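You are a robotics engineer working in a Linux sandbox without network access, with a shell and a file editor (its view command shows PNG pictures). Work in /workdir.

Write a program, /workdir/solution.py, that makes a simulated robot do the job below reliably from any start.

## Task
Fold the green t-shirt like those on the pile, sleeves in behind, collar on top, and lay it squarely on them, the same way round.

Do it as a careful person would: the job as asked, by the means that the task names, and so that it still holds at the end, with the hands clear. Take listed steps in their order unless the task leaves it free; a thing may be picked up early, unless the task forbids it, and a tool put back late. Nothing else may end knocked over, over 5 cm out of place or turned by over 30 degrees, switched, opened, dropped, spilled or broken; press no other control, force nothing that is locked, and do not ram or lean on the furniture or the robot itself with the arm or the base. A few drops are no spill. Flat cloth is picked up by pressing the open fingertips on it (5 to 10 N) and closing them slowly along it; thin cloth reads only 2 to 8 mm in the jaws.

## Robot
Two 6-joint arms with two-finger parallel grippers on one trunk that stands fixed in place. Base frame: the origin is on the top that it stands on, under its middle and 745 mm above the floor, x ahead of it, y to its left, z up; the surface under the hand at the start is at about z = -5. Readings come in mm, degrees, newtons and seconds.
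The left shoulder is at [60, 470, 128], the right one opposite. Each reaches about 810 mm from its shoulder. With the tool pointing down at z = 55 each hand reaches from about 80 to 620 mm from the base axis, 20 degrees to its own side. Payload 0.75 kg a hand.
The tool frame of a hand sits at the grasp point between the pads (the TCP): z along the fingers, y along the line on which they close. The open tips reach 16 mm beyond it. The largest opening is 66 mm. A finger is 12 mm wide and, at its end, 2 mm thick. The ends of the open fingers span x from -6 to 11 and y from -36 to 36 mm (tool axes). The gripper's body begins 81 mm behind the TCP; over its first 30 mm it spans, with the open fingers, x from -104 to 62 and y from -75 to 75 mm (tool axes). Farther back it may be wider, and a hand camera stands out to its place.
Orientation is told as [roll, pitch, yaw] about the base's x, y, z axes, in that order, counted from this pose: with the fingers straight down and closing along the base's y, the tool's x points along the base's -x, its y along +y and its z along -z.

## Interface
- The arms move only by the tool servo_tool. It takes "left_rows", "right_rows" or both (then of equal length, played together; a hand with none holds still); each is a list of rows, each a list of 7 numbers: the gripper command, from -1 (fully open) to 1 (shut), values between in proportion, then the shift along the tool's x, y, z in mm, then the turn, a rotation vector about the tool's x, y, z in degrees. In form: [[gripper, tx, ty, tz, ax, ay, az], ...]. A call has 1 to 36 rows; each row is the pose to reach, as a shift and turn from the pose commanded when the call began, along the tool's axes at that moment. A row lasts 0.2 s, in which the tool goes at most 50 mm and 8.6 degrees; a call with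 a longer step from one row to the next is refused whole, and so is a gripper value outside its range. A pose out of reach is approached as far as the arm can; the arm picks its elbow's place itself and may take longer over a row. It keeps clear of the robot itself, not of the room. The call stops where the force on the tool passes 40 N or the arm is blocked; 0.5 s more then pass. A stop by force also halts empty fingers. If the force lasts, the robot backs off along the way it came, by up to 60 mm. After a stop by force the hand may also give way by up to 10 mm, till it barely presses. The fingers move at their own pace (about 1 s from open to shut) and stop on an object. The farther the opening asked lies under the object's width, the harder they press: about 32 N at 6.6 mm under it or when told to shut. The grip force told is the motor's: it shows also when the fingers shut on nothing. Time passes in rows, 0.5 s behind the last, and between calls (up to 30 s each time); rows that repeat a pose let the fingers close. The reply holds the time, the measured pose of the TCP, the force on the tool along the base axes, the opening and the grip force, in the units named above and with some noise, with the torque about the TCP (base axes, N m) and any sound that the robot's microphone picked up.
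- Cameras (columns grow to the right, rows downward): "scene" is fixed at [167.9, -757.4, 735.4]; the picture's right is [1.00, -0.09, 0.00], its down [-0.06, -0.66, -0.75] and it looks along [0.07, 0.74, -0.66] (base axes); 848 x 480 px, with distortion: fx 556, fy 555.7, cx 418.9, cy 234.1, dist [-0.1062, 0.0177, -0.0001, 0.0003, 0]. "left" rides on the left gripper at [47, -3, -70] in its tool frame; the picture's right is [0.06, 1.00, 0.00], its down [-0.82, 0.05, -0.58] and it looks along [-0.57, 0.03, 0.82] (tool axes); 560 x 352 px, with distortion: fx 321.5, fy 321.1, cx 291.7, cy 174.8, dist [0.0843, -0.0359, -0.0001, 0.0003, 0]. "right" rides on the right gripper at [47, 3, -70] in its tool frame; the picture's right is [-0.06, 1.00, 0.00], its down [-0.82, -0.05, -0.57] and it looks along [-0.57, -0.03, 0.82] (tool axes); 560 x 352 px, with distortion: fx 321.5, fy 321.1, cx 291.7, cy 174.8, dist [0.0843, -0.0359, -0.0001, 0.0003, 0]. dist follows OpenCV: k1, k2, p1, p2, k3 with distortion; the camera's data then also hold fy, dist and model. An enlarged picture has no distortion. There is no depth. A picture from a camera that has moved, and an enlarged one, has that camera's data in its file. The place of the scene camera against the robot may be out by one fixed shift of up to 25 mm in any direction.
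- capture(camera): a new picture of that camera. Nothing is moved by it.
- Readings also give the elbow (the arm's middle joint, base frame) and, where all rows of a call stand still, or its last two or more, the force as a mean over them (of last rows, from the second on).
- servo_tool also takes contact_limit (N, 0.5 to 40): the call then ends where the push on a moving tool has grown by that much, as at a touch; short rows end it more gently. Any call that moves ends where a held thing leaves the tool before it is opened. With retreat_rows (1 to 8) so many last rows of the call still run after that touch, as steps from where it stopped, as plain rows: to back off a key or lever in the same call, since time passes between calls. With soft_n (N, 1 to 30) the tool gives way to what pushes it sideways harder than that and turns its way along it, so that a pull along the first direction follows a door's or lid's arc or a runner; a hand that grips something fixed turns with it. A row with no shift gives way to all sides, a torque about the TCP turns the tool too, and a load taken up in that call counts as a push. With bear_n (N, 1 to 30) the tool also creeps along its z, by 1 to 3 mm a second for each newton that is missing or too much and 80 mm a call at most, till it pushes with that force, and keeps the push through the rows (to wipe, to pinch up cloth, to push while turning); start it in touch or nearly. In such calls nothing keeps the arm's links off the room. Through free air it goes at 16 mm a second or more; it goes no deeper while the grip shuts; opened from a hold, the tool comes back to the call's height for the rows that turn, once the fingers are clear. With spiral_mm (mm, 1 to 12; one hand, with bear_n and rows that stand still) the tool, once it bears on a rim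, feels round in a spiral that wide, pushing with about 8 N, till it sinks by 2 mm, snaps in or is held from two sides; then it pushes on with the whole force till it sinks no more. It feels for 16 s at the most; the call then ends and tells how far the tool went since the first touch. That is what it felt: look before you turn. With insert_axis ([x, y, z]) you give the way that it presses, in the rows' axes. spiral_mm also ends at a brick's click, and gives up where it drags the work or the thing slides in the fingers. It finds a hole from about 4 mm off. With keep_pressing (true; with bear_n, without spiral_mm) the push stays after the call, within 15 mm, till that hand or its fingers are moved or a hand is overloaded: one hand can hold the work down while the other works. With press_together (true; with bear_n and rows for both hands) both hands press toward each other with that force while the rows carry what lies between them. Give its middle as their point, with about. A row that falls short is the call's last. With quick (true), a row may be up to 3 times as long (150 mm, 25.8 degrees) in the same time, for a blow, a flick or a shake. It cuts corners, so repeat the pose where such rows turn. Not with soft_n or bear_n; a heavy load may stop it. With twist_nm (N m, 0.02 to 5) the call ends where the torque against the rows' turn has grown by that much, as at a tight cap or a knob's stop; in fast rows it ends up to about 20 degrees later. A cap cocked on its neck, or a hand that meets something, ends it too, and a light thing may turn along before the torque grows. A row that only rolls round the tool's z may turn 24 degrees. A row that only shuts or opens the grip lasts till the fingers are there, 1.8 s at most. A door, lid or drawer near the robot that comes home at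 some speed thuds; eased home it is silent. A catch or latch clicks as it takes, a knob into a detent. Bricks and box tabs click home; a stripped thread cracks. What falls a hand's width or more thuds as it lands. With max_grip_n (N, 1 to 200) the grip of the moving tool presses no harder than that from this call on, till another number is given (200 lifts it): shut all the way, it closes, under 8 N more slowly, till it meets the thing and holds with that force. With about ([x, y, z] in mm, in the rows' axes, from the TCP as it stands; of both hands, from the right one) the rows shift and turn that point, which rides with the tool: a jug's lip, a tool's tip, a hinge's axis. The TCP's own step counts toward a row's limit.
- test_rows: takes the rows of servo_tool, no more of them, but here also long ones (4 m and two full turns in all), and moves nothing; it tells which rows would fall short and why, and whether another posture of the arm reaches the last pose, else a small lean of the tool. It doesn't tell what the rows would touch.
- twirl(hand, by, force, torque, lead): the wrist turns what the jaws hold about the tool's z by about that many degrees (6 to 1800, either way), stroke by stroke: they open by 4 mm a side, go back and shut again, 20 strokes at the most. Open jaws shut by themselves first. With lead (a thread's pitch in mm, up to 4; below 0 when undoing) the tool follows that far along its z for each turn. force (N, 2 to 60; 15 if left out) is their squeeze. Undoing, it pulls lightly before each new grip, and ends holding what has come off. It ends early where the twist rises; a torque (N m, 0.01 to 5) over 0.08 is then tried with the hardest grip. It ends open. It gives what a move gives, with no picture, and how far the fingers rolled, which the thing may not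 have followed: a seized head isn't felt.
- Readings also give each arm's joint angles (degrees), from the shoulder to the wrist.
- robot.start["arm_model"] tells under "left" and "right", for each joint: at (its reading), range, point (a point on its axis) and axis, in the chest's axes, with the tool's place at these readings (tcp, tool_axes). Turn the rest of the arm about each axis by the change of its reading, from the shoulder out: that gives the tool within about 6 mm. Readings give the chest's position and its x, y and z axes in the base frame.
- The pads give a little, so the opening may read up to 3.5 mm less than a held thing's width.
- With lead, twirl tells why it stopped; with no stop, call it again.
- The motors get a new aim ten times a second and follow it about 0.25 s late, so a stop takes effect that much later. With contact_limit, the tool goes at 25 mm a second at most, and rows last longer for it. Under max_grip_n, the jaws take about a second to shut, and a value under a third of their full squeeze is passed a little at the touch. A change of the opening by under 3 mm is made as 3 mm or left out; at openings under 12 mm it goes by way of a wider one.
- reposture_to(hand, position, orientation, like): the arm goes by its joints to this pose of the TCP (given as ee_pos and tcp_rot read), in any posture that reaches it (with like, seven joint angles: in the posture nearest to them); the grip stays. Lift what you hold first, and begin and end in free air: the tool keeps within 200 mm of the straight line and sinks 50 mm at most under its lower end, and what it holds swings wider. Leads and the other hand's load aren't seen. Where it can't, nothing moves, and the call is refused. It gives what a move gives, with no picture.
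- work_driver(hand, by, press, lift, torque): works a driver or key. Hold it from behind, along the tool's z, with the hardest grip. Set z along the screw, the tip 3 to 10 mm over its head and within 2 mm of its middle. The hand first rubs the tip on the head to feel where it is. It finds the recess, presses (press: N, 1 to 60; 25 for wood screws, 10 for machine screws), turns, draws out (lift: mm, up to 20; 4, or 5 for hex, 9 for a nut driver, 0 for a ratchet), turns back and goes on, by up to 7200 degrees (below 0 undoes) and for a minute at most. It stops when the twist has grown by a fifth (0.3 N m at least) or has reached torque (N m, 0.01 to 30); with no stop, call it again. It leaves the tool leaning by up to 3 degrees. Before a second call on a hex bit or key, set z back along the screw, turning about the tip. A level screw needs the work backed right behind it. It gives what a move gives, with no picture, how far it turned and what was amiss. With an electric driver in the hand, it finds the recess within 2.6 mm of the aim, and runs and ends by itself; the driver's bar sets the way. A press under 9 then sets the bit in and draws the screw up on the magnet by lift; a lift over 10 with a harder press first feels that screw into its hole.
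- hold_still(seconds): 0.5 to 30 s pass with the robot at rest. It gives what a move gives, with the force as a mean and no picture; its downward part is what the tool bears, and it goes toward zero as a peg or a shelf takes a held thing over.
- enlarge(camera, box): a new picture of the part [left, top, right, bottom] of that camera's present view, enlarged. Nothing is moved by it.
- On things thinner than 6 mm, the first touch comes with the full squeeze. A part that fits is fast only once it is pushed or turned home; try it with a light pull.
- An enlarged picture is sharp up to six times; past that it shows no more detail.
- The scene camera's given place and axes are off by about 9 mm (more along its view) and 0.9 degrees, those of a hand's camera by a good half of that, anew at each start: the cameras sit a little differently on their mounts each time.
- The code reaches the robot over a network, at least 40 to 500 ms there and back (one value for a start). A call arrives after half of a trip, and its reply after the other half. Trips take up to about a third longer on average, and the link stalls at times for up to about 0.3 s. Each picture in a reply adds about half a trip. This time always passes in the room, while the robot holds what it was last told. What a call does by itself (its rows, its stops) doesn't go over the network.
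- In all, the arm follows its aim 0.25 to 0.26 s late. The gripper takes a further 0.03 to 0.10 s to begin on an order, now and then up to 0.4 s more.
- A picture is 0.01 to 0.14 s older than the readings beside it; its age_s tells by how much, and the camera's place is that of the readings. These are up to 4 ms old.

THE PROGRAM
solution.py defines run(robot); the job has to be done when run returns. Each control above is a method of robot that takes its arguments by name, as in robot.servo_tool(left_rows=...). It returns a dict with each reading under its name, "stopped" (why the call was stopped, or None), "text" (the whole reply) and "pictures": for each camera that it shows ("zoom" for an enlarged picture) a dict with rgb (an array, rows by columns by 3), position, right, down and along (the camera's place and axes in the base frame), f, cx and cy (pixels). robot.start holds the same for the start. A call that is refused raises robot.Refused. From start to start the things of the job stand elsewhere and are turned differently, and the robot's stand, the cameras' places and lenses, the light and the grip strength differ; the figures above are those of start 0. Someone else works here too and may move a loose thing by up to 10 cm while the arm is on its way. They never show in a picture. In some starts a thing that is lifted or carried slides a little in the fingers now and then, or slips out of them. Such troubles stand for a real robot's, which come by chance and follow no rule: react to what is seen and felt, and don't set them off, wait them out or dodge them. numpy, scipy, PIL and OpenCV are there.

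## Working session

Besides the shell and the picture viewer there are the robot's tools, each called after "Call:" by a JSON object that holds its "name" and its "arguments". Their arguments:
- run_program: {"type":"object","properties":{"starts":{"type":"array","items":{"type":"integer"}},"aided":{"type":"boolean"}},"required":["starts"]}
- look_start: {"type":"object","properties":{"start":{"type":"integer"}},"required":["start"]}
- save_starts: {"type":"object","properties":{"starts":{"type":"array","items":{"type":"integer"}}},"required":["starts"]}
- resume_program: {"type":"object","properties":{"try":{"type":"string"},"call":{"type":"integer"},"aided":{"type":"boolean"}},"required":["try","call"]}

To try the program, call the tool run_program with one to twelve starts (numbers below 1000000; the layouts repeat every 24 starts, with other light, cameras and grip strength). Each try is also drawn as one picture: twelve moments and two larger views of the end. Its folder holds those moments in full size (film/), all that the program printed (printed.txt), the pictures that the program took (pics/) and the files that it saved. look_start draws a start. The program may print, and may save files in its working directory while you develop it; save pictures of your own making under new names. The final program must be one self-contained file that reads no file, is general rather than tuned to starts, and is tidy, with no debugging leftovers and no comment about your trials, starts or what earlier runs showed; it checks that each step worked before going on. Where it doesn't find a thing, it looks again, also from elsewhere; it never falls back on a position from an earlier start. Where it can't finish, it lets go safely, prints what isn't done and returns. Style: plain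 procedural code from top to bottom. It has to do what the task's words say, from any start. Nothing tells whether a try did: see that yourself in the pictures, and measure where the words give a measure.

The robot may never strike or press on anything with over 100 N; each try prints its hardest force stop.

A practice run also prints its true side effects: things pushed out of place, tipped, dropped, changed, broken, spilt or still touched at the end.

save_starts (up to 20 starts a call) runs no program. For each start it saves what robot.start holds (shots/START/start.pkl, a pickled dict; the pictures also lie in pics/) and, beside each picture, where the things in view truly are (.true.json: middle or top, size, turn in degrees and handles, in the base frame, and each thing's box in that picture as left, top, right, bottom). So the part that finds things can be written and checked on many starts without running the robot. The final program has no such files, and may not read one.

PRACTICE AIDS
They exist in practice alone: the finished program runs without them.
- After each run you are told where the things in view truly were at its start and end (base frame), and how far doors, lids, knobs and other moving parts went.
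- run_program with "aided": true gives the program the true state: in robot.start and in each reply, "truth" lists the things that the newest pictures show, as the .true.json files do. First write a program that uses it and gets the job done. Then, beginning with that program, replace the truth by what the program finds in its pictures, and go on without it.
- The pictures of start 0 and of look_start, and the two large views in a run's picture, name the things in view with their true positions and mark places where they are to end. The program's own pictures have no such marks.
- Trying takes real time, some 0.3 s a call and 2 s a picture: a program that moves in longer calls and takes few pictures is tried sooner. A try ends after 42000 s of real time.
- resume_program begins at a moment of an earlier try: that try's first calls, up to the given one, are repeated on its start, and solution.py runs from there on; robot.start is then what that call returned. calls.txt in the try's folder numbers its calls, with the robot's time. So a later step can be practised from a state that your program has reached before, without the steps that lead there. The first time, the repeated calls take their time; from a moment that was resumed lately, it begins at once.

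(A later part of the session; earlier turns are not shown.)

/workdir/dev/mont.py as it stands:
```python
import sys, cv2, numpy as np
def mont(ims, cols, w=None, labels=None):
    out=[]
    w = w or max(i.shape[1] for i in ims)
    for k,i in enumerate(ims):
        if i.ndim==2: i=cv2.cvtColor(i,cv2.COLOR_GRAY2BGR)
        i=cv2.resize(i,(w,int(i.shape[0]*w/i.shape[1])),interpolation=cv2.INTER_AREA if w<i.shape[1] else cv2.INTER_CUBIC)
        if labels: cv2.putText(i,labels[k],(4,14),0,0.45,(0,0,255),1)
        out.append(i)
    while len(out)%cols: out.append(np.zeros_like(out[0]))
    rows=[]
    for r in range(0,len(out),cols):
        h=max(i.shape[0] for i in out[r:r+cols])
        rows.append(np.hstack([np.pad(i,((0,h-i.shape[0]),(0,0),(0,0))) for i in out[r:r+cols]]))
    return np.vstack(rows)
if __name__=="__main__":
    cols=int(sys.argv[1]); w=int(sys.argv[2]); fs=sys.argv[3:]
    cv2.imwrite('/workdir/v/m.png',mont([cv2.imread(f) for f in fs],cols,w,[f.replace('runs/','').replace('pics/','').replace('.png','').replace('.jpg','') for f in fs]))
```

```bash
cd /workdir; cat > dev/lib1.py <<'EOF'
import numpy as np, cv2, time, pickle, os
from scipy.spatial.transform import Rotation as Rot
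np.set_printoptions(precision=1, suppress=True, linewidth=200)
DOWN = np.diag([-1.0, 1.0, -1.0])
HANDS = ("left", "right")
SHOULDER = {"left": np.array([60.0, 470.0, 128.0]), "right": np.array([60.0, -470.0, 128.0])}
UPPER, BEND, FORE, TOOL = 305.94, 11.31, 300.0, 199.7
LIMITS = np.array([[-172, 172], [-100, 68], [20, 172], [-172, 172], [8, 124], [-172, 172]], float)
S = {"cmd": {}, "grip": {}, "last": None, "n": 0, "calls": 0}
START = int(os.getcwd().split("start")[-1].split("_")[0]) if "start" in os.getcwd() else -1
def log(*a):
    with open("log.txt", "a") as f: print(*a, file=f)
def rz(a):
    c, s = np.cos(np.radians(a)), np.sin(np.radians(a))
    return np.array([[c, -s, 0], [s, c, 0], [0, 0, 1.0]])
def ry(a):
    c, s = np.cos(np.radians(a)), np.sin(np.radians(a))
    return np.array([[c, 0, s], [0, 1.0, 0], [-s, 0, c]])
def unit(v): return np.asarray(v, float) / max(np.linalg.norm(v), 1e-9)
def ang(v): return np.degrees(np.arctan2(v[1], v[0]))
def rpy(r, p, y): return Rot.from_euler("xyz", [r, p, y], degrees=True).as_matrix() @ DOWN
def links(h, q):
    A = rz(q[0]); el = SHOULDER[h] + (A @ ry(q[1] + BEND))[:, 2] * UPPER
    B = A @ ry(q[1] + q[2]); wr = el + B[:, 2] * FORE
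    R = B @ rz(q[3]) @ ry(q[4]) @ rz(q[5])
    return el, wr, wr + R[:, 2] * TOOL, R
def fk(h, q): return links(h, q)[2:]
def ik(h, p, R):
    w = np.asarray(p, float) - R[:, 2] * TOOL - SHOULDER[h]
    d = np.linalg.norm(w); c = (d * d - UPPER ** 2 - FORE ** 2) / (2 * UPPER * FORE)
    if abs(c) > 1: return None
    e = np.arccos(c)
    q1 = ang(w); q2 = np.degrees(np.arccos(w[2] / d) - np.arctan2(FORE * np.sin(e), UPPER + FORE * c)) - BEND
    q3 = np.degrees(e) + BEND
    W = (rz(q1) @ ry(q2 + q3)).T @ R
    q = np.array([q1, q2, q3, ang(W[:, 2]), np.degrees(np.arccos(np.clip(W[2, 2], -1, 1))), ang([-W[2, 0], W[2, 1]])])
    return q if np.all((q >= LIMITS[:, 0]) & (q <= LIMITS[:, 1])) else None
def joints(h, rep=None):
    q = np.delete(np.array((rep or S["last"])[h + "_joint angles"], float), 2)
    return q * ([-1, 1, 1, -1, 1, -1] if h == "left" else 1)
def pose(h, rep=None):
    rep = rep or S["last"]
    return np.array(rep[h + "_ee_pos"], float), rpy(*rep[h + "_tcp_rot"])
HAND_BALLS = np.array([[0, 0, -10, 30], [0, 25, -55, 30], [0, -25, -55, 30], [0, 45, -100, 38], [0, -45, -100, 38], [35, 0, -90, 30], [-80, 0, -120, 45], [0, 0, -150, 45]], float)
POLE = np.array([[0, 0, 30, 55], [0, 0, 80, 40]] + [[-155 * t, 0, 90 + 490 * t, 24] for t in np.linspace(0, 1, 16)] + [[-165, 0, 630, 30], [-110, 0, 675, 70], [-170, 0, 720, 50]])
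def balls(h, q):
    el, wr, p, R = links(h, q)
    t = np.linspace(0, 1, 7)[:, None]
    c = np.vstack([SHOULDER[h] + (el - SHOULDER[h]) * t[:-1], el + (wr - el) * t, p + HAND_BALLS[:, :3] @ R.T])
    return np.c_[c, np.r_[[60, 40, 40, 40, 40, 45], [55, 45, 38, 38, 45, 45, 45], HAND_BALLS[:, 3]]]
def gap(a, b): return (np.linalg.norm(a[:, None, :3] - b[None, :, :3], axis=2) - a[:, None, 3] - b[None, :, 3]).min()
def init(robot):
    S["robot"] = robot; S["last"] = robot.start
    if "left_ee_pos" not in robot.start: S["last"] = robot.hold_still(seconds=0.5)
    for h in HANDS:
        S["cmd"][h] = pose(h); S["grip"][h] = (1 - S["last"][h+"_width"] / 33) if S["last"][h+"_width"] > 20 else 1.0
        S["grip"][h] = max(-1.0, S["grip"][h])
def shirt(rep=None):
    for x in (rep or S["last"]).get("truth") or []:
        if x["name"] == "green t-shirt": return x
def show(tag, h):
    r = S["last"]
    log(f"#{S['calls']} {tag:6s} t={r['time_s']:.1f} {h[0]} cmd {S['cmd'][h][0]} err {pose(h)[0]-S['cmd'][h][0]} F {r[h+'_wrist_force']} w {r[h+'_width']} g {r[h+'_gripper_force']} real {S.get('real',0):.0f}")
def play(paths, tag="", **kw):
    n = max(len(v) for v in paths.values())
    for v in paths.values():
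        v += [v[-1]] * (n - len(v))
    for i in range(0, n, 36):
        args = {}
        for h, v in paths.items():
            p0, Ra = S["cmd"][h]
            args[h + "_rows"] = [[float(g), *map(float, Ra.T @ (p - p0)), *map(float, Rot.from_matrix(Ra.T @ R).as_rotvec(degrees=True))] for p, R, g in v[i:i + 36]]
        t0 = time.time()
        rep = S["robot"].servo_tool(**args, **kw); S["calls"] += 1
        S["last"] = rep; S["real"] = time.time() - t0
        extra = [l for l in rep["text"].split("\n") if not l.startswith(("time_s", "left_", "right_", "chest", "left joints", "right joints"))]
        if extra: log("   >>", extra)
        bad = False
        for h, v in paths.items():
            p, R, g = v[i:i + 36][-1]; p0 = S["cmd"][h][0]
            S["cmd"][h] = (np.array(p, float), R); S["grip"][h] = g
            if rep["stopped"] and "row's line" in rep["stopped"]:
                d = unit(p - p0); S["cmd"][h] = (p0 + d * ((pose(h)[0] - p0) @ d), R)
            elif rep["stopped"] or "bear_n" in kw or np.linalg.norm(pose(h)[0] - p) > 30:
                S["cmd"][h] = pose(h); bad = True
            show(tag, h)
        if rep["stopped"] or bad: break
    return rep
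def line(h, p, R=None, g=None, step=40, astep=8, frm=None):
    p0, Ra = (frm or S["cmd"][h])[:2]
    p = np.array(p, float); R = Ra if R is None else R; g = S["grip"][h] if g is None else g
    rv = Rot.from_matrix(Ra.T @ R).as_rotvec(degrees=True)
    n = max(1, int(np.ceil(np.linalg.norm(p - p0) / step)), int(np.ceil(np.linalg.norm(rv) / astep)))
    return [(p0 + (p - p0) * k / n, Ra @ Rot.from_rotvec(rv * k / n, degrees=True).as_matrix(), g) for k in range(1, n + 1)]
def jline(h, q, g=None, speed=1.0):
    q0 = ik(h, *S["cmd"][h]); q0 = joints(h) if q0 is None else q0
    g = S["grip"][h] if g is None else g
    for n in range(1, 200):
        ps = [S["cmd"][h]] + [fk(h, q0 + (q - q0) * k / n) for k in range(1, n + 1)]
        if np.abs(q - q0).max() / n < 12 * speed and all(np.linalg.norm(a[0] - b[0]) < 48 * speed and np.degrees(Rot.from_matrix(a[1].T @ b[1]).magnitude()) < 8.4 * speed for a, b in zip(ps, ps[1:])):
            return [(p, R, g) for p, R in ps[1:]]
def move(h, p, R=None, g=None, step=40, **kw): return play({h: line(h, p, R, g, step)}, "move", **kw)
def jmove(h, q, g=None, **kw): return play({h: jline(h, q, g)}, "jmove", **kw)
def hold(h, n, g=None, **kw):
    p, R = S["cmd"][h]
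    return play({h: [(p, R, S["grip"][h] if g is None else g)] * n}, "hold", **kw)
def snap(cam, name=None):
    r = S["robot"].capture(camera=cam); S["calls"] += 1
    S["n"] += 1
    r["read"] = {k: v for k, v in S["last"].items() if k not in ("pictures", "text")}; r["cmd"] = dict(S["cmd"])
    pickle.dump(r, open(f"snap{S['n']:03d}_{name or cam}.pkl", "wb"))
    return r
def mount(h):
    p, R = pose(h, S["robot"].start); c = S["robot"].start["pictures"][h]
    return R.T @ (c["position"] - p), R.T @ np.c_[c["right"], c["down"], c["along"]]
def view_q(h, eye, target, roll):
    z = unit(np.array(target, float) - eye); x = unit(np.cross([np.cos(np.radians(roll)), np.sin(np.radians(roll)), 0], z))
    o, M = mount(h); R = Rot.from_matrix(np.c_[x, np.cross(z, x), z] @ M.T).as_matrix()
    return ik(h, eye - R @ o, R)
EOF
cat > dev/e2.py <<'EOF'
PILES={0:(165,-178),1:(143,-234),2:(94,-242),4:(198,-208),5:(170,-216),7:(166,-179),9:(165,-208),11:(135,-205),14:(215,-211),17:(188,-169),21:(166,-163),8:(101,-200)}
def run(robot):
    init(robot)
    rng=np.random.default_rng(START)
    sh=shirt(); c=np.array(sh["centre"])
    T=np.array([*PILES[START%24],35.])
    park=np.array([0,-45,125,0,100,0.])
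    play({h:jline(h,park) for h in HANDS})
    snap("scene")
    for h in ("right","left"):
        qs=[]
        while len(qs)<14:
            d=rng.uniform(200,600); a=rng.uniform(0,6.28); t=np.radians(rng.uniform(0,48))
            eye=T+d*np.array([np.sin(t)*np.cos(a),np.sin(t)*np.sin(a),np.cos(t)])
            q=view_q(h,eye,T+np.r_[rng.normal(0,.06*d,2),0],rng.uniform(0,360))
            if q is None or q[4]<20 or abs(q[3])>90: continue
            b=balls(h,q)
            if gap(b,POLE)<60 or (b[:,0]+b[:,3]).max()>470 or (b[6:,2]-b[6:,3]).min()<150 or abs(q[0])>85: continue
            qs.append(q)
        qs.sort(key=lambda q:q[5])
        for q in qs:
            q0=joints(h)
            ok=lambda b:gap(b,POLE)>20 and (b[:,0]+b[:,3]).max()<560 and (b[6:,2]-b[6:,3]).min()>135
            if not all(ok(balls(h,q0+(q-q0)*t)) for t in np.linspace(0,1,12)):
                mid=np.r_[q[0],park[1:5],q[5]]; jmove(h,np.r_[q0[0],park[1:5],q0[5]]); jmove(h,mid)
            jmove(h,q); hold(h,1)
            snap(h)
        q0=joints(h); jmove(h,np.r_[q0[0],park[1:]]); jmove(h,park)
    k = np.array(sh["own_corners"][3]); d = unit((c-k)[:2]); p = k[:2]+d*12
    R=rpy(0,0,ang(d)); g0=-0.3
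    jmove("left", ik("left",[*p, 60], R), g=g0)
    move("left", [*p, 30])
    move("left", [*p, -5], step=40, contact_limit=5)
    z=S["cmd"]["left"][0][2]
    for mode in rng.permutation(4):
        log("MODE",mode)
        pp=np.array([*p,z-4])
        if mode==0: play({"left":[(pp,R,g0),(pp,R,1)]},"pinch")
        if mode==1: play({"left":[(pp,R,g0),(pp,R,1)]},"pinch",max_grip_n=30)
        if mode==2: play({"left":[(pp,R,g0),(pp,R,1),(pp+[0,0,10],R,1)]},"pinch")
        if mode==3: play({"left":[(pp,R,g0)]+[(pp+[0,0,.2*i],R,g) for i,g in enumerate([0,.25,.5,.75,1,1])]},"pinch")
        snap("left")
        move("left",[*p,z+25],max_grip_n=200)
        play({"left":[(pp+[0,0,6],R,1),(pp+[0,0,6],R,g0)]},"open")
EOF
cat dev/lib1.py dev/e2.py > solution.py; python3 - <<'EOF'
import pickle
exec(open('/workdir/dev/lib1.py').read())
for s in (1,19,23):
    d=pickle.load(open(f'/workdir/shots/{s}/start.pkl','rb'))
    for h in HANDS: print(fk(h,joints(h,d))[0],pose(h,d)[0],joints(h,d),ik(h,*pose(h,d)))
EOF
```

```text
[309.9 370.  237.3] [309.5 370.3 237.5] [-21.8 -16.3 105.5  -0.   92.  -21.7] [-21.8 -16.4 105.6   0.1  92.  -21.8]
[ 394.9 -469.8  201.8] [ 394.8 -469.8  202. ] [ 0.1 -3.7 99.4 -0.1 85.5 -0.2] [ 0.1 -3.8 99.4 -0.1 85.4 -0.1]
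[411.8 429.9 255.6] [411.7 430.  255.5] [-6.5 -0.1 84.9 -0.  96.4 -6.5] [-6.5 -0.2 85.   0.1 96.3 -6.6]
[346.1 -56.2 212.5] [346.1 -56.5 213.1] [ 55.3  33.6  43.4   0.1 104.5  54.6] [ 55.3  33.5  43.5   0.1 104.4  54.7]
[313.5 463.7 267.6] [313.1 463.7 267.5] [ -1.5 -18.9 102.    0.1  98.   -1.4] [ -1.5 -19.  102.1   0.1  98.   -1.5]
[286.9   8.6 213.3] [287.3   8.3 213.5] [ 64.6  49.3  14.    0.1 118.1  64.1] None
```

Call:
{"name": "run_program", "arguments": {"starts": [0,1,2,4,5,7,8,9,11,14,17,21], "aided": true}}

```text
start 0: the program ran to its end; ended at 132 s after 109 calls; force stops 0; side effects: farm tee is still touched; picture: runs/006_start0/film.png
truly, at the start (base frame, mm): green t-shirt middle [154.0, 87.0, 16.0], its own corners (two of the hem, then the upper outer ends) [[99.0, 80.0, -2.0], [159.0, 91.0, -4.0], [166.0, 18.0, -4.0], [148.0, 210.0, -4.0]], the middle of its top edge [208.0, 106.0, -3.0], 22% lying open; washing basket middle [514.0, -386.0, 60.0], turned -88.0 degrees; porch cactus middle [605.0, 631.0, 75.0], turned -92.0 degrees; folded green t-shirt middle [165.0, -178.0, 26.0], turned -108.0 degrees; folded green t-shirt middle [160.0, -185.0, 5.0], turned -111.0 degrees
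truly, at the end (base frame, mm): green t-shirt middle [156.0, 93.0, 16.0], its own corners (two of the hem, then the upper outer ends) [[98.0, 81.0, -4.0], [160.0, 92.0, -4.0], [165.0, 18.0, -4.0], [166.0, 220.0, 7.0]], the middle of its top edge [209.0, 107.0, -3.0], 22% lying open; folded green t-shirt middle [165.0, -178.0, 26.0], turned -108.0 degrees; folded green t-shirt middle [160.0, -185.0, 5.0], turned -111.0 degrees; washing basket middle [514.0, -386.0, 60.0], turned -88.0 degrees

start 1: the program ran to its end; ended at 144 s after 109 calls; force stops 0; side effects: farm tee is still touched; picture: runs/006_start1/film.png
truly, at the start (base frame, mm): green t-shirt middle [149.0, 182.0, 13.0], its own corners (two of the hem, then the upper outer ends) [[98.0, 162.0, -6.0], [154.0, 187.0, -7.0], [178.0, 118.0, -8.0], [112.0, 299.0, -8.0]], the middle of its top edge [197.0, 214.0, -7.0], 22% lying open; washing basket middle [450.0, -338.0, 56.0], turned -97.0 degrees; folded green t-shirt middle [143.0, -234.0, 22.0], turned -124.0 degrees; folded green t-shirt middle [137.0, -235.0, 1.0], turned -127.0 degrees
truly, at the end (base frame, mm): green t-shirt middle [151.0, 187.0, 12.0], its own corners (two of the hem, then the upper outer ends) [[95.0, 163.0, -7.0], [154.0, 188.0, -7.0], [178.0, 118.0, -8.0], [125.0, 316.0, 11.0]], the middle of its top edge [198.0, 214.0, -7.0], 22% lying open; folded green t-shirt middle [143.0, -234.0, 22.0], turned -124.0 degrees; folded green t-shirt middle [137.0, -235.0, 1.0], turned -127.0 degrees; washing basket middle [450.0, -338.0, 56.0], turned -97.0 degrees

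start 2: the program ran to its end; ended at 151 s after 109 calls; force stops 0; side effects: farm tee is still touched; picture: runs/006_start2/film.png
truly, at the start (base frame, mm): green t-shirt middle [164.0, 107.0, 13.0], its own corners (two of the hem, then the upper outer ends) [[112.0, 87.0, -6.0], [169.0, 112.0, -7.0], [193.0, 43.0, -8.0], [129.0, 225.0, -7.0]], the middle of its top edge [213.0, 139.0, -7.0], 22% lying open; washing basket middle [459.0, -429.0, 56.0], turned -92.0 degrees; folded green t-shirt middle [94.0, -242.0, 22.0], turned -96.0 degrees
truly, at the end (base frame, mm): green t-shirt middle [165.0, 112.0, 12.0], its own corners (two of the hem, then the upper outer ends) [[111.0, 88.0, -7.0], [169.0, 113.0, -7.0], [192.0, 43.0, -8.0], [146.0, 236.0, -1.0]], the middle of its top edge [213.0, 140.0, -7.0], 22% lying open; folded green t-shirt middle [94.0, -242.0, 22.0], turned -96.0 degrees; folded green t-shirt middle [92.0, -251.0, 1.0], turned -98.0 degrees; washing basket middle [459.0, -429.0, 56.0], turned -92.0 degrees

start 4: the program ran to its end; ended at 143 s after 109 calls; force stops 0; side effects: farm tee is still touched; picture: runs/006_start4/film.png
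truly, at the start (base frame, mm): green t-shirt middle [157.0, 136.0, 13.0], its own corners (two of the hem, then the upper outer ends) [[108.0, 111.0, -6.0], [161.0, 142.0, -7.0], [192.0, 75.0, -8.0], [109.0, 249.0, -8.0]], the middle of its top edge [202.0, 173.0, -7.0], 22% lying open; washing basket middle [474.0, -320.0, 56.0], turned -93.0 degrees; folded green t-shirt middle [198.0, -208.0, 22.0], turned -90.0 degrees; folded green t-shirt middle [200.0, -212.0, 1.0], turned -93.0 degrees
truly, at the end (base frame, mm): green t-shirt middle [158.0, 143.0, 12.0], its own corners (two of the hem, then the upper outer ends) [[103.0, 114.0, -7.0], [161.0, 143.0, -7.0], [192.0, 75.0, -8.0], [125.0, 269.0, -2.0]], the middle of its top edge [201.0, 174.0, -7.0], 22% lying open; folded green t-shirt middle [198.0, -208.0, 22.0], turned -90.0 degrees; folded green t-shirt middle [200.0, -212.0, 1.0], turned -93.0 degrees; washing basket middle [474.0, -320.0, 56.0], turned -93.0 degrees

start 5: the program ran to its end; ended at 134 s after 109 calls; force stops 0; side effects: farm tee is still touched; picture: runs/006_start5/film.png
truly, at the start (base frame, mm): green t-shirt middle [125.0, 191.0, 16.0], its own corners (two of the hem, then the upper outer ends) [[73.0, 170.0, -3.0], [129.0, 196.0, -4.0], [154.0, 127.0, -5.0], [86.0, 308.0, -4.0]], the middle of its top edge [172.0, 224.0, -4.0], 22% lying open; washing basket middle [583.0, -278.0, 59.0], turned -78.0 degrees; folded green t-shirt middle [170.0, -216.0, 25.0], turned -99.0 degrees; folded green t-shirt middle [166.0, -224.0, 4.0], turned -102.0 degrees; porch cactus middle [494.0, 739.0, 75.0], turned -82.0 degrees
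truly, at the end (base frame, mm): green t-shirt middle [124.0, 197.0, 15.0], its own corners (two of the hem, then the upper outer ends) [[69.0, 175.0, -4.0], [129.0, 198.0, -4.0], [154.0, 127.0, -5.0], [81.0, 311.0, 5.0]], the middle of its top edge [170.0, 225.0, -4.0], 22% lying open; folded green t-shirt middle [170.0, -216.0, 25.0], turned -99.0 degrees; folded green t-shirt middle [166.0, -224.0, 4.0], turned -102.0 degrees

start 7: the program ran to its end; ended at 171 s after 111 calls; force stops 0; side effects: farm tee is still touched; picture: runs/006_start7/film.png
truly, at the start (base frame, mm): green t-shirt middle [142.0, 130.0, 12.0], its own corners (two of the hem, then the upper outer ends) [[93.0, 104.0, -6.0], [146.0, 136.0, -8.0], [179.0, 71.0, -8.0], [90.0, 242.0, -8.0]], the middle of its top edge [185.0, 169.0, -8.0], 22% lying open; washing basket middle [540.0, -311.0, 56.0], turned -85.0 degrees; folded green t-shirt middle [166.0, -179.0, 22.0], turned -85.0 degrees; folded green t-shirt middle [168.0, -185.0, 1.0], turned -87.0 degrees
truly, at the end (base frame, mm): green t-shirt middle [143.0, 137.0, 12.0], its own corners (two of the hem, then the upper outer ends) [[93.0, 104.0, -8.0], [145.0, 137.0, -8.0], [179.0, 71.0, -8.0], [101.0, 261.0, 4.0]], the middle of its top edge [186.0, 170.0, -6.0], 22% lying open; folded green t-shirt middle [166.0, -179.0, 22.0], turned -85.0 degrees; folded green t-shirt middle [168.0, -185.0, 1.0], turned -87.0 degrees; washing basket middle [540.0, -311.0, 56.0], turned -85.0 degrees

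start 8: the program ran to its end; ended at 139 s after 109 calls; force stops 0; side effects: farm tee is still touched; picture: runs/006_start8/film.png
truly, at the start (base frame, mm): green t-shirt middle [125.0, 142.0, 20.0], its own corners (two of the hem, then the upper outer ends) [[71.0, 128.0, 1.0], [130.0, 147.0, 0.0], [145.0, 75.0, -1.0], [103.0, 263.0, 0.0]], the middle of its top edge [176.0, 168.0, 0.0], 22% lying open; washing basket middle [557.0, -241.0, 63.0], turned -75.0 degrees; folded green t-shirt middle [101.0, -200.0, 29.0], turned -72.0 degrees; porch cactus middle [427.0, 772.0, 79.0], turned -79.0 degrees
truly, at the end (base frame, mm): green t-shirt middle [117.0, 151.0, 18.0], its own corners (two of the hem, then the upper outer ends) [[59.0, 144.0, 1.0], [128.0, 150.0, 0.0], [144.0, 75.0, -1.0], [76.0, 271.0, -1.0]], the middle of its top edge [170.0, 174.0, 1.0], 23% lying open; folded green t-shirt middle [101.0, -200.0, 29.0], turned -72.0 degrees; folded green t-shirt middle [103.0, -203.0, 8.0], turned -75.0 degrees

start 9: the program ran to its end; ended at 124 s after 109 calls; force stops 0; side effects: none; picture: runs/006_start9/film.png
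truly, at the start (base frame, mm): green t-shirt middle [99.0, 229.0, 19.0], its own corners (two of the hem, then the upper outer ends) [[44.0, 222.0, 1.0], [104.0, 234.0, -1.0], [112.0, 161.0, -1.0], [90.0, 352.0, -1.0]], the middle of its top edge [153.0, 250.0, -1.0], 22% lying open; washing basket middle [524.0, -251.0, 63.0], turned -80.0 degrees; folded green t-shirt middle [165.0, -208.0, 29.0], turned -88.0 degrees; folded green t-shirt middle [165.0, -220.0, 8.0], turned -91.0 degrees
truly, at the end (base frame, mm): green t-shirt middle [99.0, 229.0, 19.0], its own corners (two of the hem, then the upper outer ends) [[44.0, 222.0, 1.0], [104.0, 234.0, -1.0], [112.0, 161.0, -1.0], [90.0, 352.0, -1.0]], the middle of its top edge [153.0, 250.0, -1.0], 22% lying open; folded green t-shirt middle [165.0, -208.0, 29.0], turned -88.0 degrees; folded green t-shirt middle [165.0, -220.0, 8.0], turned -91.0 degrees; washing basket middle [524.0, -251.0, 63.0], turned -80.0 degrees

start 11: the program ran to its end; ended at 154 s after 111 calls; force stops 0; side effects: farm tee is still touched; picture: runs/006_start11/film.png
truly, at the start (base frame, mm): green t-shirt middle [114.0, 163.0, 15.0], its own corners (two of the hem, then the upper outer ends) [[82.0, 118.0, -4.0], [115.0, 170.0, -5.0], [173.0, 125.0, -6.0], [19.0, 241.0, -5.0]], the middle of its top edge [137.0, 216.0, -5.0], 21% lying open; washing basket middle [536.0, -245.0, 58.0], turned -80.0 degrees; folded green t-shirt middle [135.0, -205.0, 24.0], turned -84.0 degrees; folded green t-shirt middle [135.0, -214.0, 3.0], turned -87.0 degrees; porch cactus middle [497.0, 776.0, 74.0], turned -84.0 degrees
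truly, at the end (base frame, mm): green t-shirt middle [112.0, 166.0, 15.0], its own corners (two of the hem, then the upper outer ends) [[81.0, 117.0, -5.0], [114.0, 171.0, -5.0], [173.0, 125.0, -6.0], [12.0, 247.0, 5.0]], the middle of its top edge [137.0, 217.0, -4.0], 22% lying open; folded green t-shirt middle [135.0, -205.0, 24.0], turned -84.0 degrees; folded green t-shirt middle [135.0, -214.0, 3.0], turned -87.0 degrees

start 14: the program ran to its end; ended at 152 s after 109 calls; force stops 0; side effects: farm tee is still touched; picture: runs/006_start14/film.png
truly, at the start (base frame, mm): green t-shirt middle [111.0, 173.0, 16.0], its own corners (two of the hem, then the upper outer ends) [[57.0, 162.0, -3.0], [116.0, 178.0, -4.0], [129.0, 106.0, -5.0], [95.0, 295.0, -4.0]], the middle of its top edge [164.0, 197.0, -4.0], 22% lying open; washing basket middle [541.0, -214.0, 59.0], turned -75.0 degrees; folded green t-shirt middle [215.0, -211.0, 25.0], turned -98.0 degrees; folded green t-shirt middle [211.0, -217.0, 4.0], turned -101.0 degrees
truly, at the end (base frame, mm): green t-shirt middle [112.0, 176.0, 15.0], its own corners (two of the hem, then the upper outer ends) [[55.0, 163.0, -4.0], [116.0, 178.0, -4.0], [128.0, 105.0, -5.0], [100.0, 301.0, 0.0]], the middle of its top edge [163.0, 197.0, -4.0], 21% lying open; folded green t-shirt middle [215.0, -211.0, 25.0], turned -98.0 degrees; folded green t-shirt middle [211.0, -217.0, 4.0], turned -101.0 degrees

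start 17: the program ran to its end; ended at 164 s after 109 calls; force stops 0; side effects: farm tee is still touched; picture: runs/006_start17/film.png
truly, at the start (base frame, mm): green t-shirt middle [101.0, 172.0, 14.0], its own corners (two of the hem, then the upper outer ends) [[56.0, 140.0, -5.0], [103.0, 179.0, -6.0], [145.0, 118.0, -7.0], [35.0, 277.0, -6.0]], the middle of its top edge [139.0, 216.0, -6.0], 22% lying open; washing basket middle [568.0, -300.0, 57.0], turned -81.0 degrees; folded green t-shirt middle [188.0, -169.0, 24.0], turned -97.0 degrees; folded green t-shirt middle [186.0, -179.0, 2.0], turned -100.0 degrees; porch cactus middle [530.0, 721.0, 73.0], turned -85.0 degrees
truly, at the end (base frame, mm): green t-shirt middle [97.0, 177.0, 13.0], its own corners (two of the hem, then the upper outer ends) [[51.0, 140.0, -6.0], [103.0, 180.0, -6.0], [145.0, 118.0, -7.0], [28.0, 287.0, 9.0]], the middle of its top edge [136.0, 217.0, -5.0], 22% lying open; folded green t-shirt middle [188.0, -169.0, 24.0], turned -97.0 degrees; folded green t-shirt middle [186.0, -179.0, 2.0], turned -100.0 degrees

start 21: the program ran to its end; ended at 135 s after 109 calls; force stops 0; side effects: farm tee is still touched; picture: runs/006_start21/film.png
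truly, at the start (base frame, mm): green t-shirt middle [88.0, 206.0, 13.0], its own corners (two of the hem, then the upper outer ends) [[34.0, 192.0, -5.0], [93.0, 211.0, -7.0], [109.0, 139.0, -7.0], [65.0, 327.0, -7.0]], the middle of its top edge [139.0, 232.0, -7.0], 22% lying open; washing basket middle [478.0, -303.0, 57.0], turned -86.0 degrees; folded green t-shirt middle [166.0, -163.0, 23.0], turned -83.0 degrees; folded green t-shirt middle [168.0, -167.0, 2.0], turned -85.0 degrees
truly, at the end (base frame, mm): green t-shirt middle [86.0, 210.0, 12.0], its own corners (two of the hem, then the upper outer ends) [[31.0, 194.0, -7.0], [93.0, 212.0, -7.0], [109.0, 139.0, -7.0], [53.0, 328.0, -7.0]], the middle of its top edge [139.0, 232.0, -7.0], 22% lying open; folded green t-shirt middle [166.0, -163.0, 23.0], turned -83.0 degrees; folded green t-shirt middle [168.0, -167.0, 2.0], turned -85.0 degrees; washing basket middle [478.0, -303.0, 57.0], turned -86.0 degrees
```

```bash
cd /workdir; for s in 0 1 2 4 5 7 8 9 11 14 17 21; do echo -n "$s: "; stat -c %y runs/006_start$s/snap001* runs/006_start$s/snap029* runs/006_start$s/log.txt | cut -c12-19 | tr '\n' ' '; python3 - <<EOF
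import re
L=open('runs/006_start$s/log.txt').read().split('\n')
out=[];t0=0
for i,l in enumerate(L):
    m=re.match(r'#\d+ (\w+) +t=([\d.]+).* w ([\d.-]+) g ([\d.-]+) real (\d+)',l)
    if l.startswith('MODE'): out.append('| M'+l[5:])
    if m:
        if out and m[1]!='open': out.append(f"{float(m[2])-t0:.1f}s w{m[3]} g{m[4]}"+(f" r{m[5]}" if m[1]=='pinch' else ''))
        t0=float(m[2])
print(*out)
EOF
done; cat runs/006_start*/log.txt | grep '>>' | cut -c1-250 | sed 's/row [0-9]*/row N/g' | sort | uniq -c; tail -8 runs/006_start9/log.txt | cut -c1-300
```

```text
0: 22:58:01 22:59:40 23:07:42 | M3 3.2s w2.7 g25.5 r62 1.1s w2.7 g25.4 | M1 2.3s w3.6 g32.1 r49 1.1s w3.4 g32.0 | M0 2.2s w4.2 g32.6 r50 1.1s w4.2 g31.7 | M2 2.1s w5.1 g21.6 r40 1.0s w5.1 g21.5
1: 22:58:02 22:59:45 23:11:42 | M3 4.0s w3.6 g30.0 r86 1.0s w3.6 g30.1 | M2 6.1s w4.8 g28.2 r141 1.0s w4.8 g30.4 | M0 5.8s w7.6 g9.1 r155 1.0s w6.4 g6.2 | M1 2.0s w7.0 g17.5 r48 1.1s w6.2 g15.5
2: 22:57:46 22:59:27 23:13:35 | M2 6.0s w2.7 g5.6 r141 1.1s w2.7 g5.7 | M1 2.2s w3.4 g33.2 r45 1.0s w3.4 g32.9 | M3 12.2s w7.0 g3.7 r273 1.6s w4.3 g33.0 | M0 2.2s w5.1 g33.8 r49 1.1s w5.1 g33.1
4: 22:57:43 22:59:22 23:11:17 | M2 6.2s w2.5 g12.5 r142 1.0s w2.5 g12.8 | M0 2.2s w4.0 g33.2 r46 1.1s w4.0 g32.9 | M1 2.4s w4.7 g33.2 r52 1.1s w4.7 g33.2 | M3 7.7s w7.8 g4.0 r194 1.2s w7.8 g3.8
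5: 22:58:01 22:59:31 23:11:48 | M2 6.0s w3.2 g1.8 r132 0.8s w2.4 g20.2 | M1 2.1s w5.0 g20.1 r52 0.9s w5.0 g20.2 | M0 5.7s w6.5 g8.3 r118 0.9s w6.4 g8.0 | M3 7.6s w7.9 g5.0 r176 0.9s w7.8 g4.3
7: 22:57:47 22:59:46 23:11:15 | M2 2.0s w2.2 g27.9 r38 1.6s w2.2 g27.8 | M0 6.0s w4.6 g6.7 r138 1.6s w4.1 g4.7 | M3 3.4s w4.9 g28.0 r82 1.5s w4.9 g27.6 | M1 2.4s w4.9 g28.3 r54 1.6s w4.8 g28.4
8: 22:57:45 22:59:20 23:15:13 | M1 5.8s w5.2 g8.6 r187 0.8s w5.2 g7.5 | M3 12.2s w8.4 g6.4 r350 1.3s w4.8 g32.9 | M0 5.8s w6.4 g15.4 r133 1.4s w5.2 g33.0 | M2 2.0s w6.4 g20.4 r24 0.8s w6.0 g19.7
9: 22:58:01 22:59:38 23:00:14 | M2 0.8s w42.9 g0.1 r1 1.0s w0.0 g15.8 | M3 0.7s w42.5 g0.0 r4 1.5s w0.0 g20.3 | M0 0.7s w42.5 g0.1 r1 1.0s w0.0 g6.7 | M1 1.5s w0.0 g17.2 r1 0.9s w0.0 g17.1
11: 22:57:45 22:59:27 23:13:09 | M2 6.1s w3.3 g9.7 r146 0.9s w3.3 g9.4 | M1 5.7s w4.6 g7.8 r108 1.0s w4.0 g5.5 | M3 3.4s w3.6 g32.3 r68 0.9s w3.3 g31.8 | M0 2.6s w3.6 g31.7 r54 0.9s w3.6 g32.0
14: 22:57:47 22:59:30 23:13:17 | M1 2.2s w2.7 g26.2 r45 1.2s w2.7 g26.0 | M0 5.8s w5.1 g5.3 r147 1.2s w4.6 g4.2 | M3 3.3s w5.1 g21.0 r75 1.2s w5.1 g20.4 | M2 6.1s w6.2 g6.5 r169 1.2s w6.2 g6.5
17: 22:58:01 22:59:48 23:14:48 | M0 6.0s w4.4 g4.6 r130 1.8s w2.6 g32.6 | M2 2.5s w4.2 g33.3 r54 1.3s w4.2 g33.2 | M3 8.1s w7.9 g3.1 r197 1.9s w4.4 g28.2 | M1 6.0s w5.9 g7.3 r135 1.8s w4.4 g33.7
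21: 22:58:03 22:59:41 23:07:08 | M2 0.9s w43.0 g0.0 r21 1.7s w0.0 g20.9 | M3 1.4s w42.4 g0.1 r33 1.7s w0.0 g21.3 | M1 1.6s w2.5 g26.7 r31 1.2s w2.5 g27.1 | M0 5.9s w3.9 g6.0 r109 1.2s w3.8 g4.7
      1    >> ["left hand out of reach, approached as far as the arm can: row N (row N: the arm would meet the robot's body; short by 18.0 mm and 0.0 degrees)"]
      1    >> ["left hand out of reach, approached as far as the arm can: row N (row N: the arm would meet the robot's body; short by 23.0 mm and 0.0 degrees)"]
      1    >> ["left hand out of reach, approached as far as the arm can: row N (row N: the arm would meet the robot's body; short by 35.0 mm and 0.0 degrees)"]
      2    >> ["left hand out of reach, approached as far as the arm can: row N (row N: the arm would meet the robot's body; short by 4.0 mm and 0.0 degrees)"]
      3    >> ["left hand out of reach, approached as far as the arm can: row N (row N: the arm would meet the robot's body; short by 6.0 mm and 0.0 degrees)"]
      1    >> ["left hand out of reach, approached as far as the arm can: row N (row N: the arm would meet the robot's body; short by 6.0 mm and 1.0 degrees)"]
     10    >> ["stopped in row N (left hand): the force on the tool changed by as much as was asked; the commanded pose now lies on the row's line, as far along as the tool got"]
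   >> ["left hand out of reach, approached as far as the arm can: row 1 (row 1: the arm would meet the robot's body; short by 6.0 mm and 0.0 degrees)"]
#102 pinch  t=117.0 l cmd [ 90.9 340.   45.4] err [5.8 2.2 3. ] F [0.6, 0.3, 1.9] w 42.5 g 0.1 real 1
#104 move   t=118.0 l cmd [ 90.9 340.   74.4] err [ 4.   7.3 -2.9] F [1.4, 1.4, -3.8] w 0.0 g 6.7 real 1
#105 open   t=119.6 l cmd [ 90.9 340.   51.4] err [4.5 1.7 4. ] F [2.5, -1.5, 2.2] w 42.9 g 0.1 real 1
MODE 1
#106 pinch  t=121.1 l cmd [ 90.9 340.   45.4] err [4.1 2.  5.1] F [-0.2, -0.7, 2.8] w 0.0 g 17.2 real 1
#108 move   t=122.0 l cmd [ 90.9 340.   74.4] err [ 2.5  7.9 -1.3] F [0.2, 0.0, -2.5] w 0.0 g 17.1 real 1
#109 open   t=123.6 l cmd [ 90.9 340.   51.4] err [3.  3.5 6.6] F [-1.4, -1.0, 2.5] w 42.9 g 0.1 real 1
```

```bash
cd /workdir
python3 dev/mont.py 5 380 $(ls runs/006_start5/pics/*right.png | sed -n '2,11p') $(ls runs/006_start21/pics/*left.png | sed -n '2,11p')
```

```text
(no output)
```

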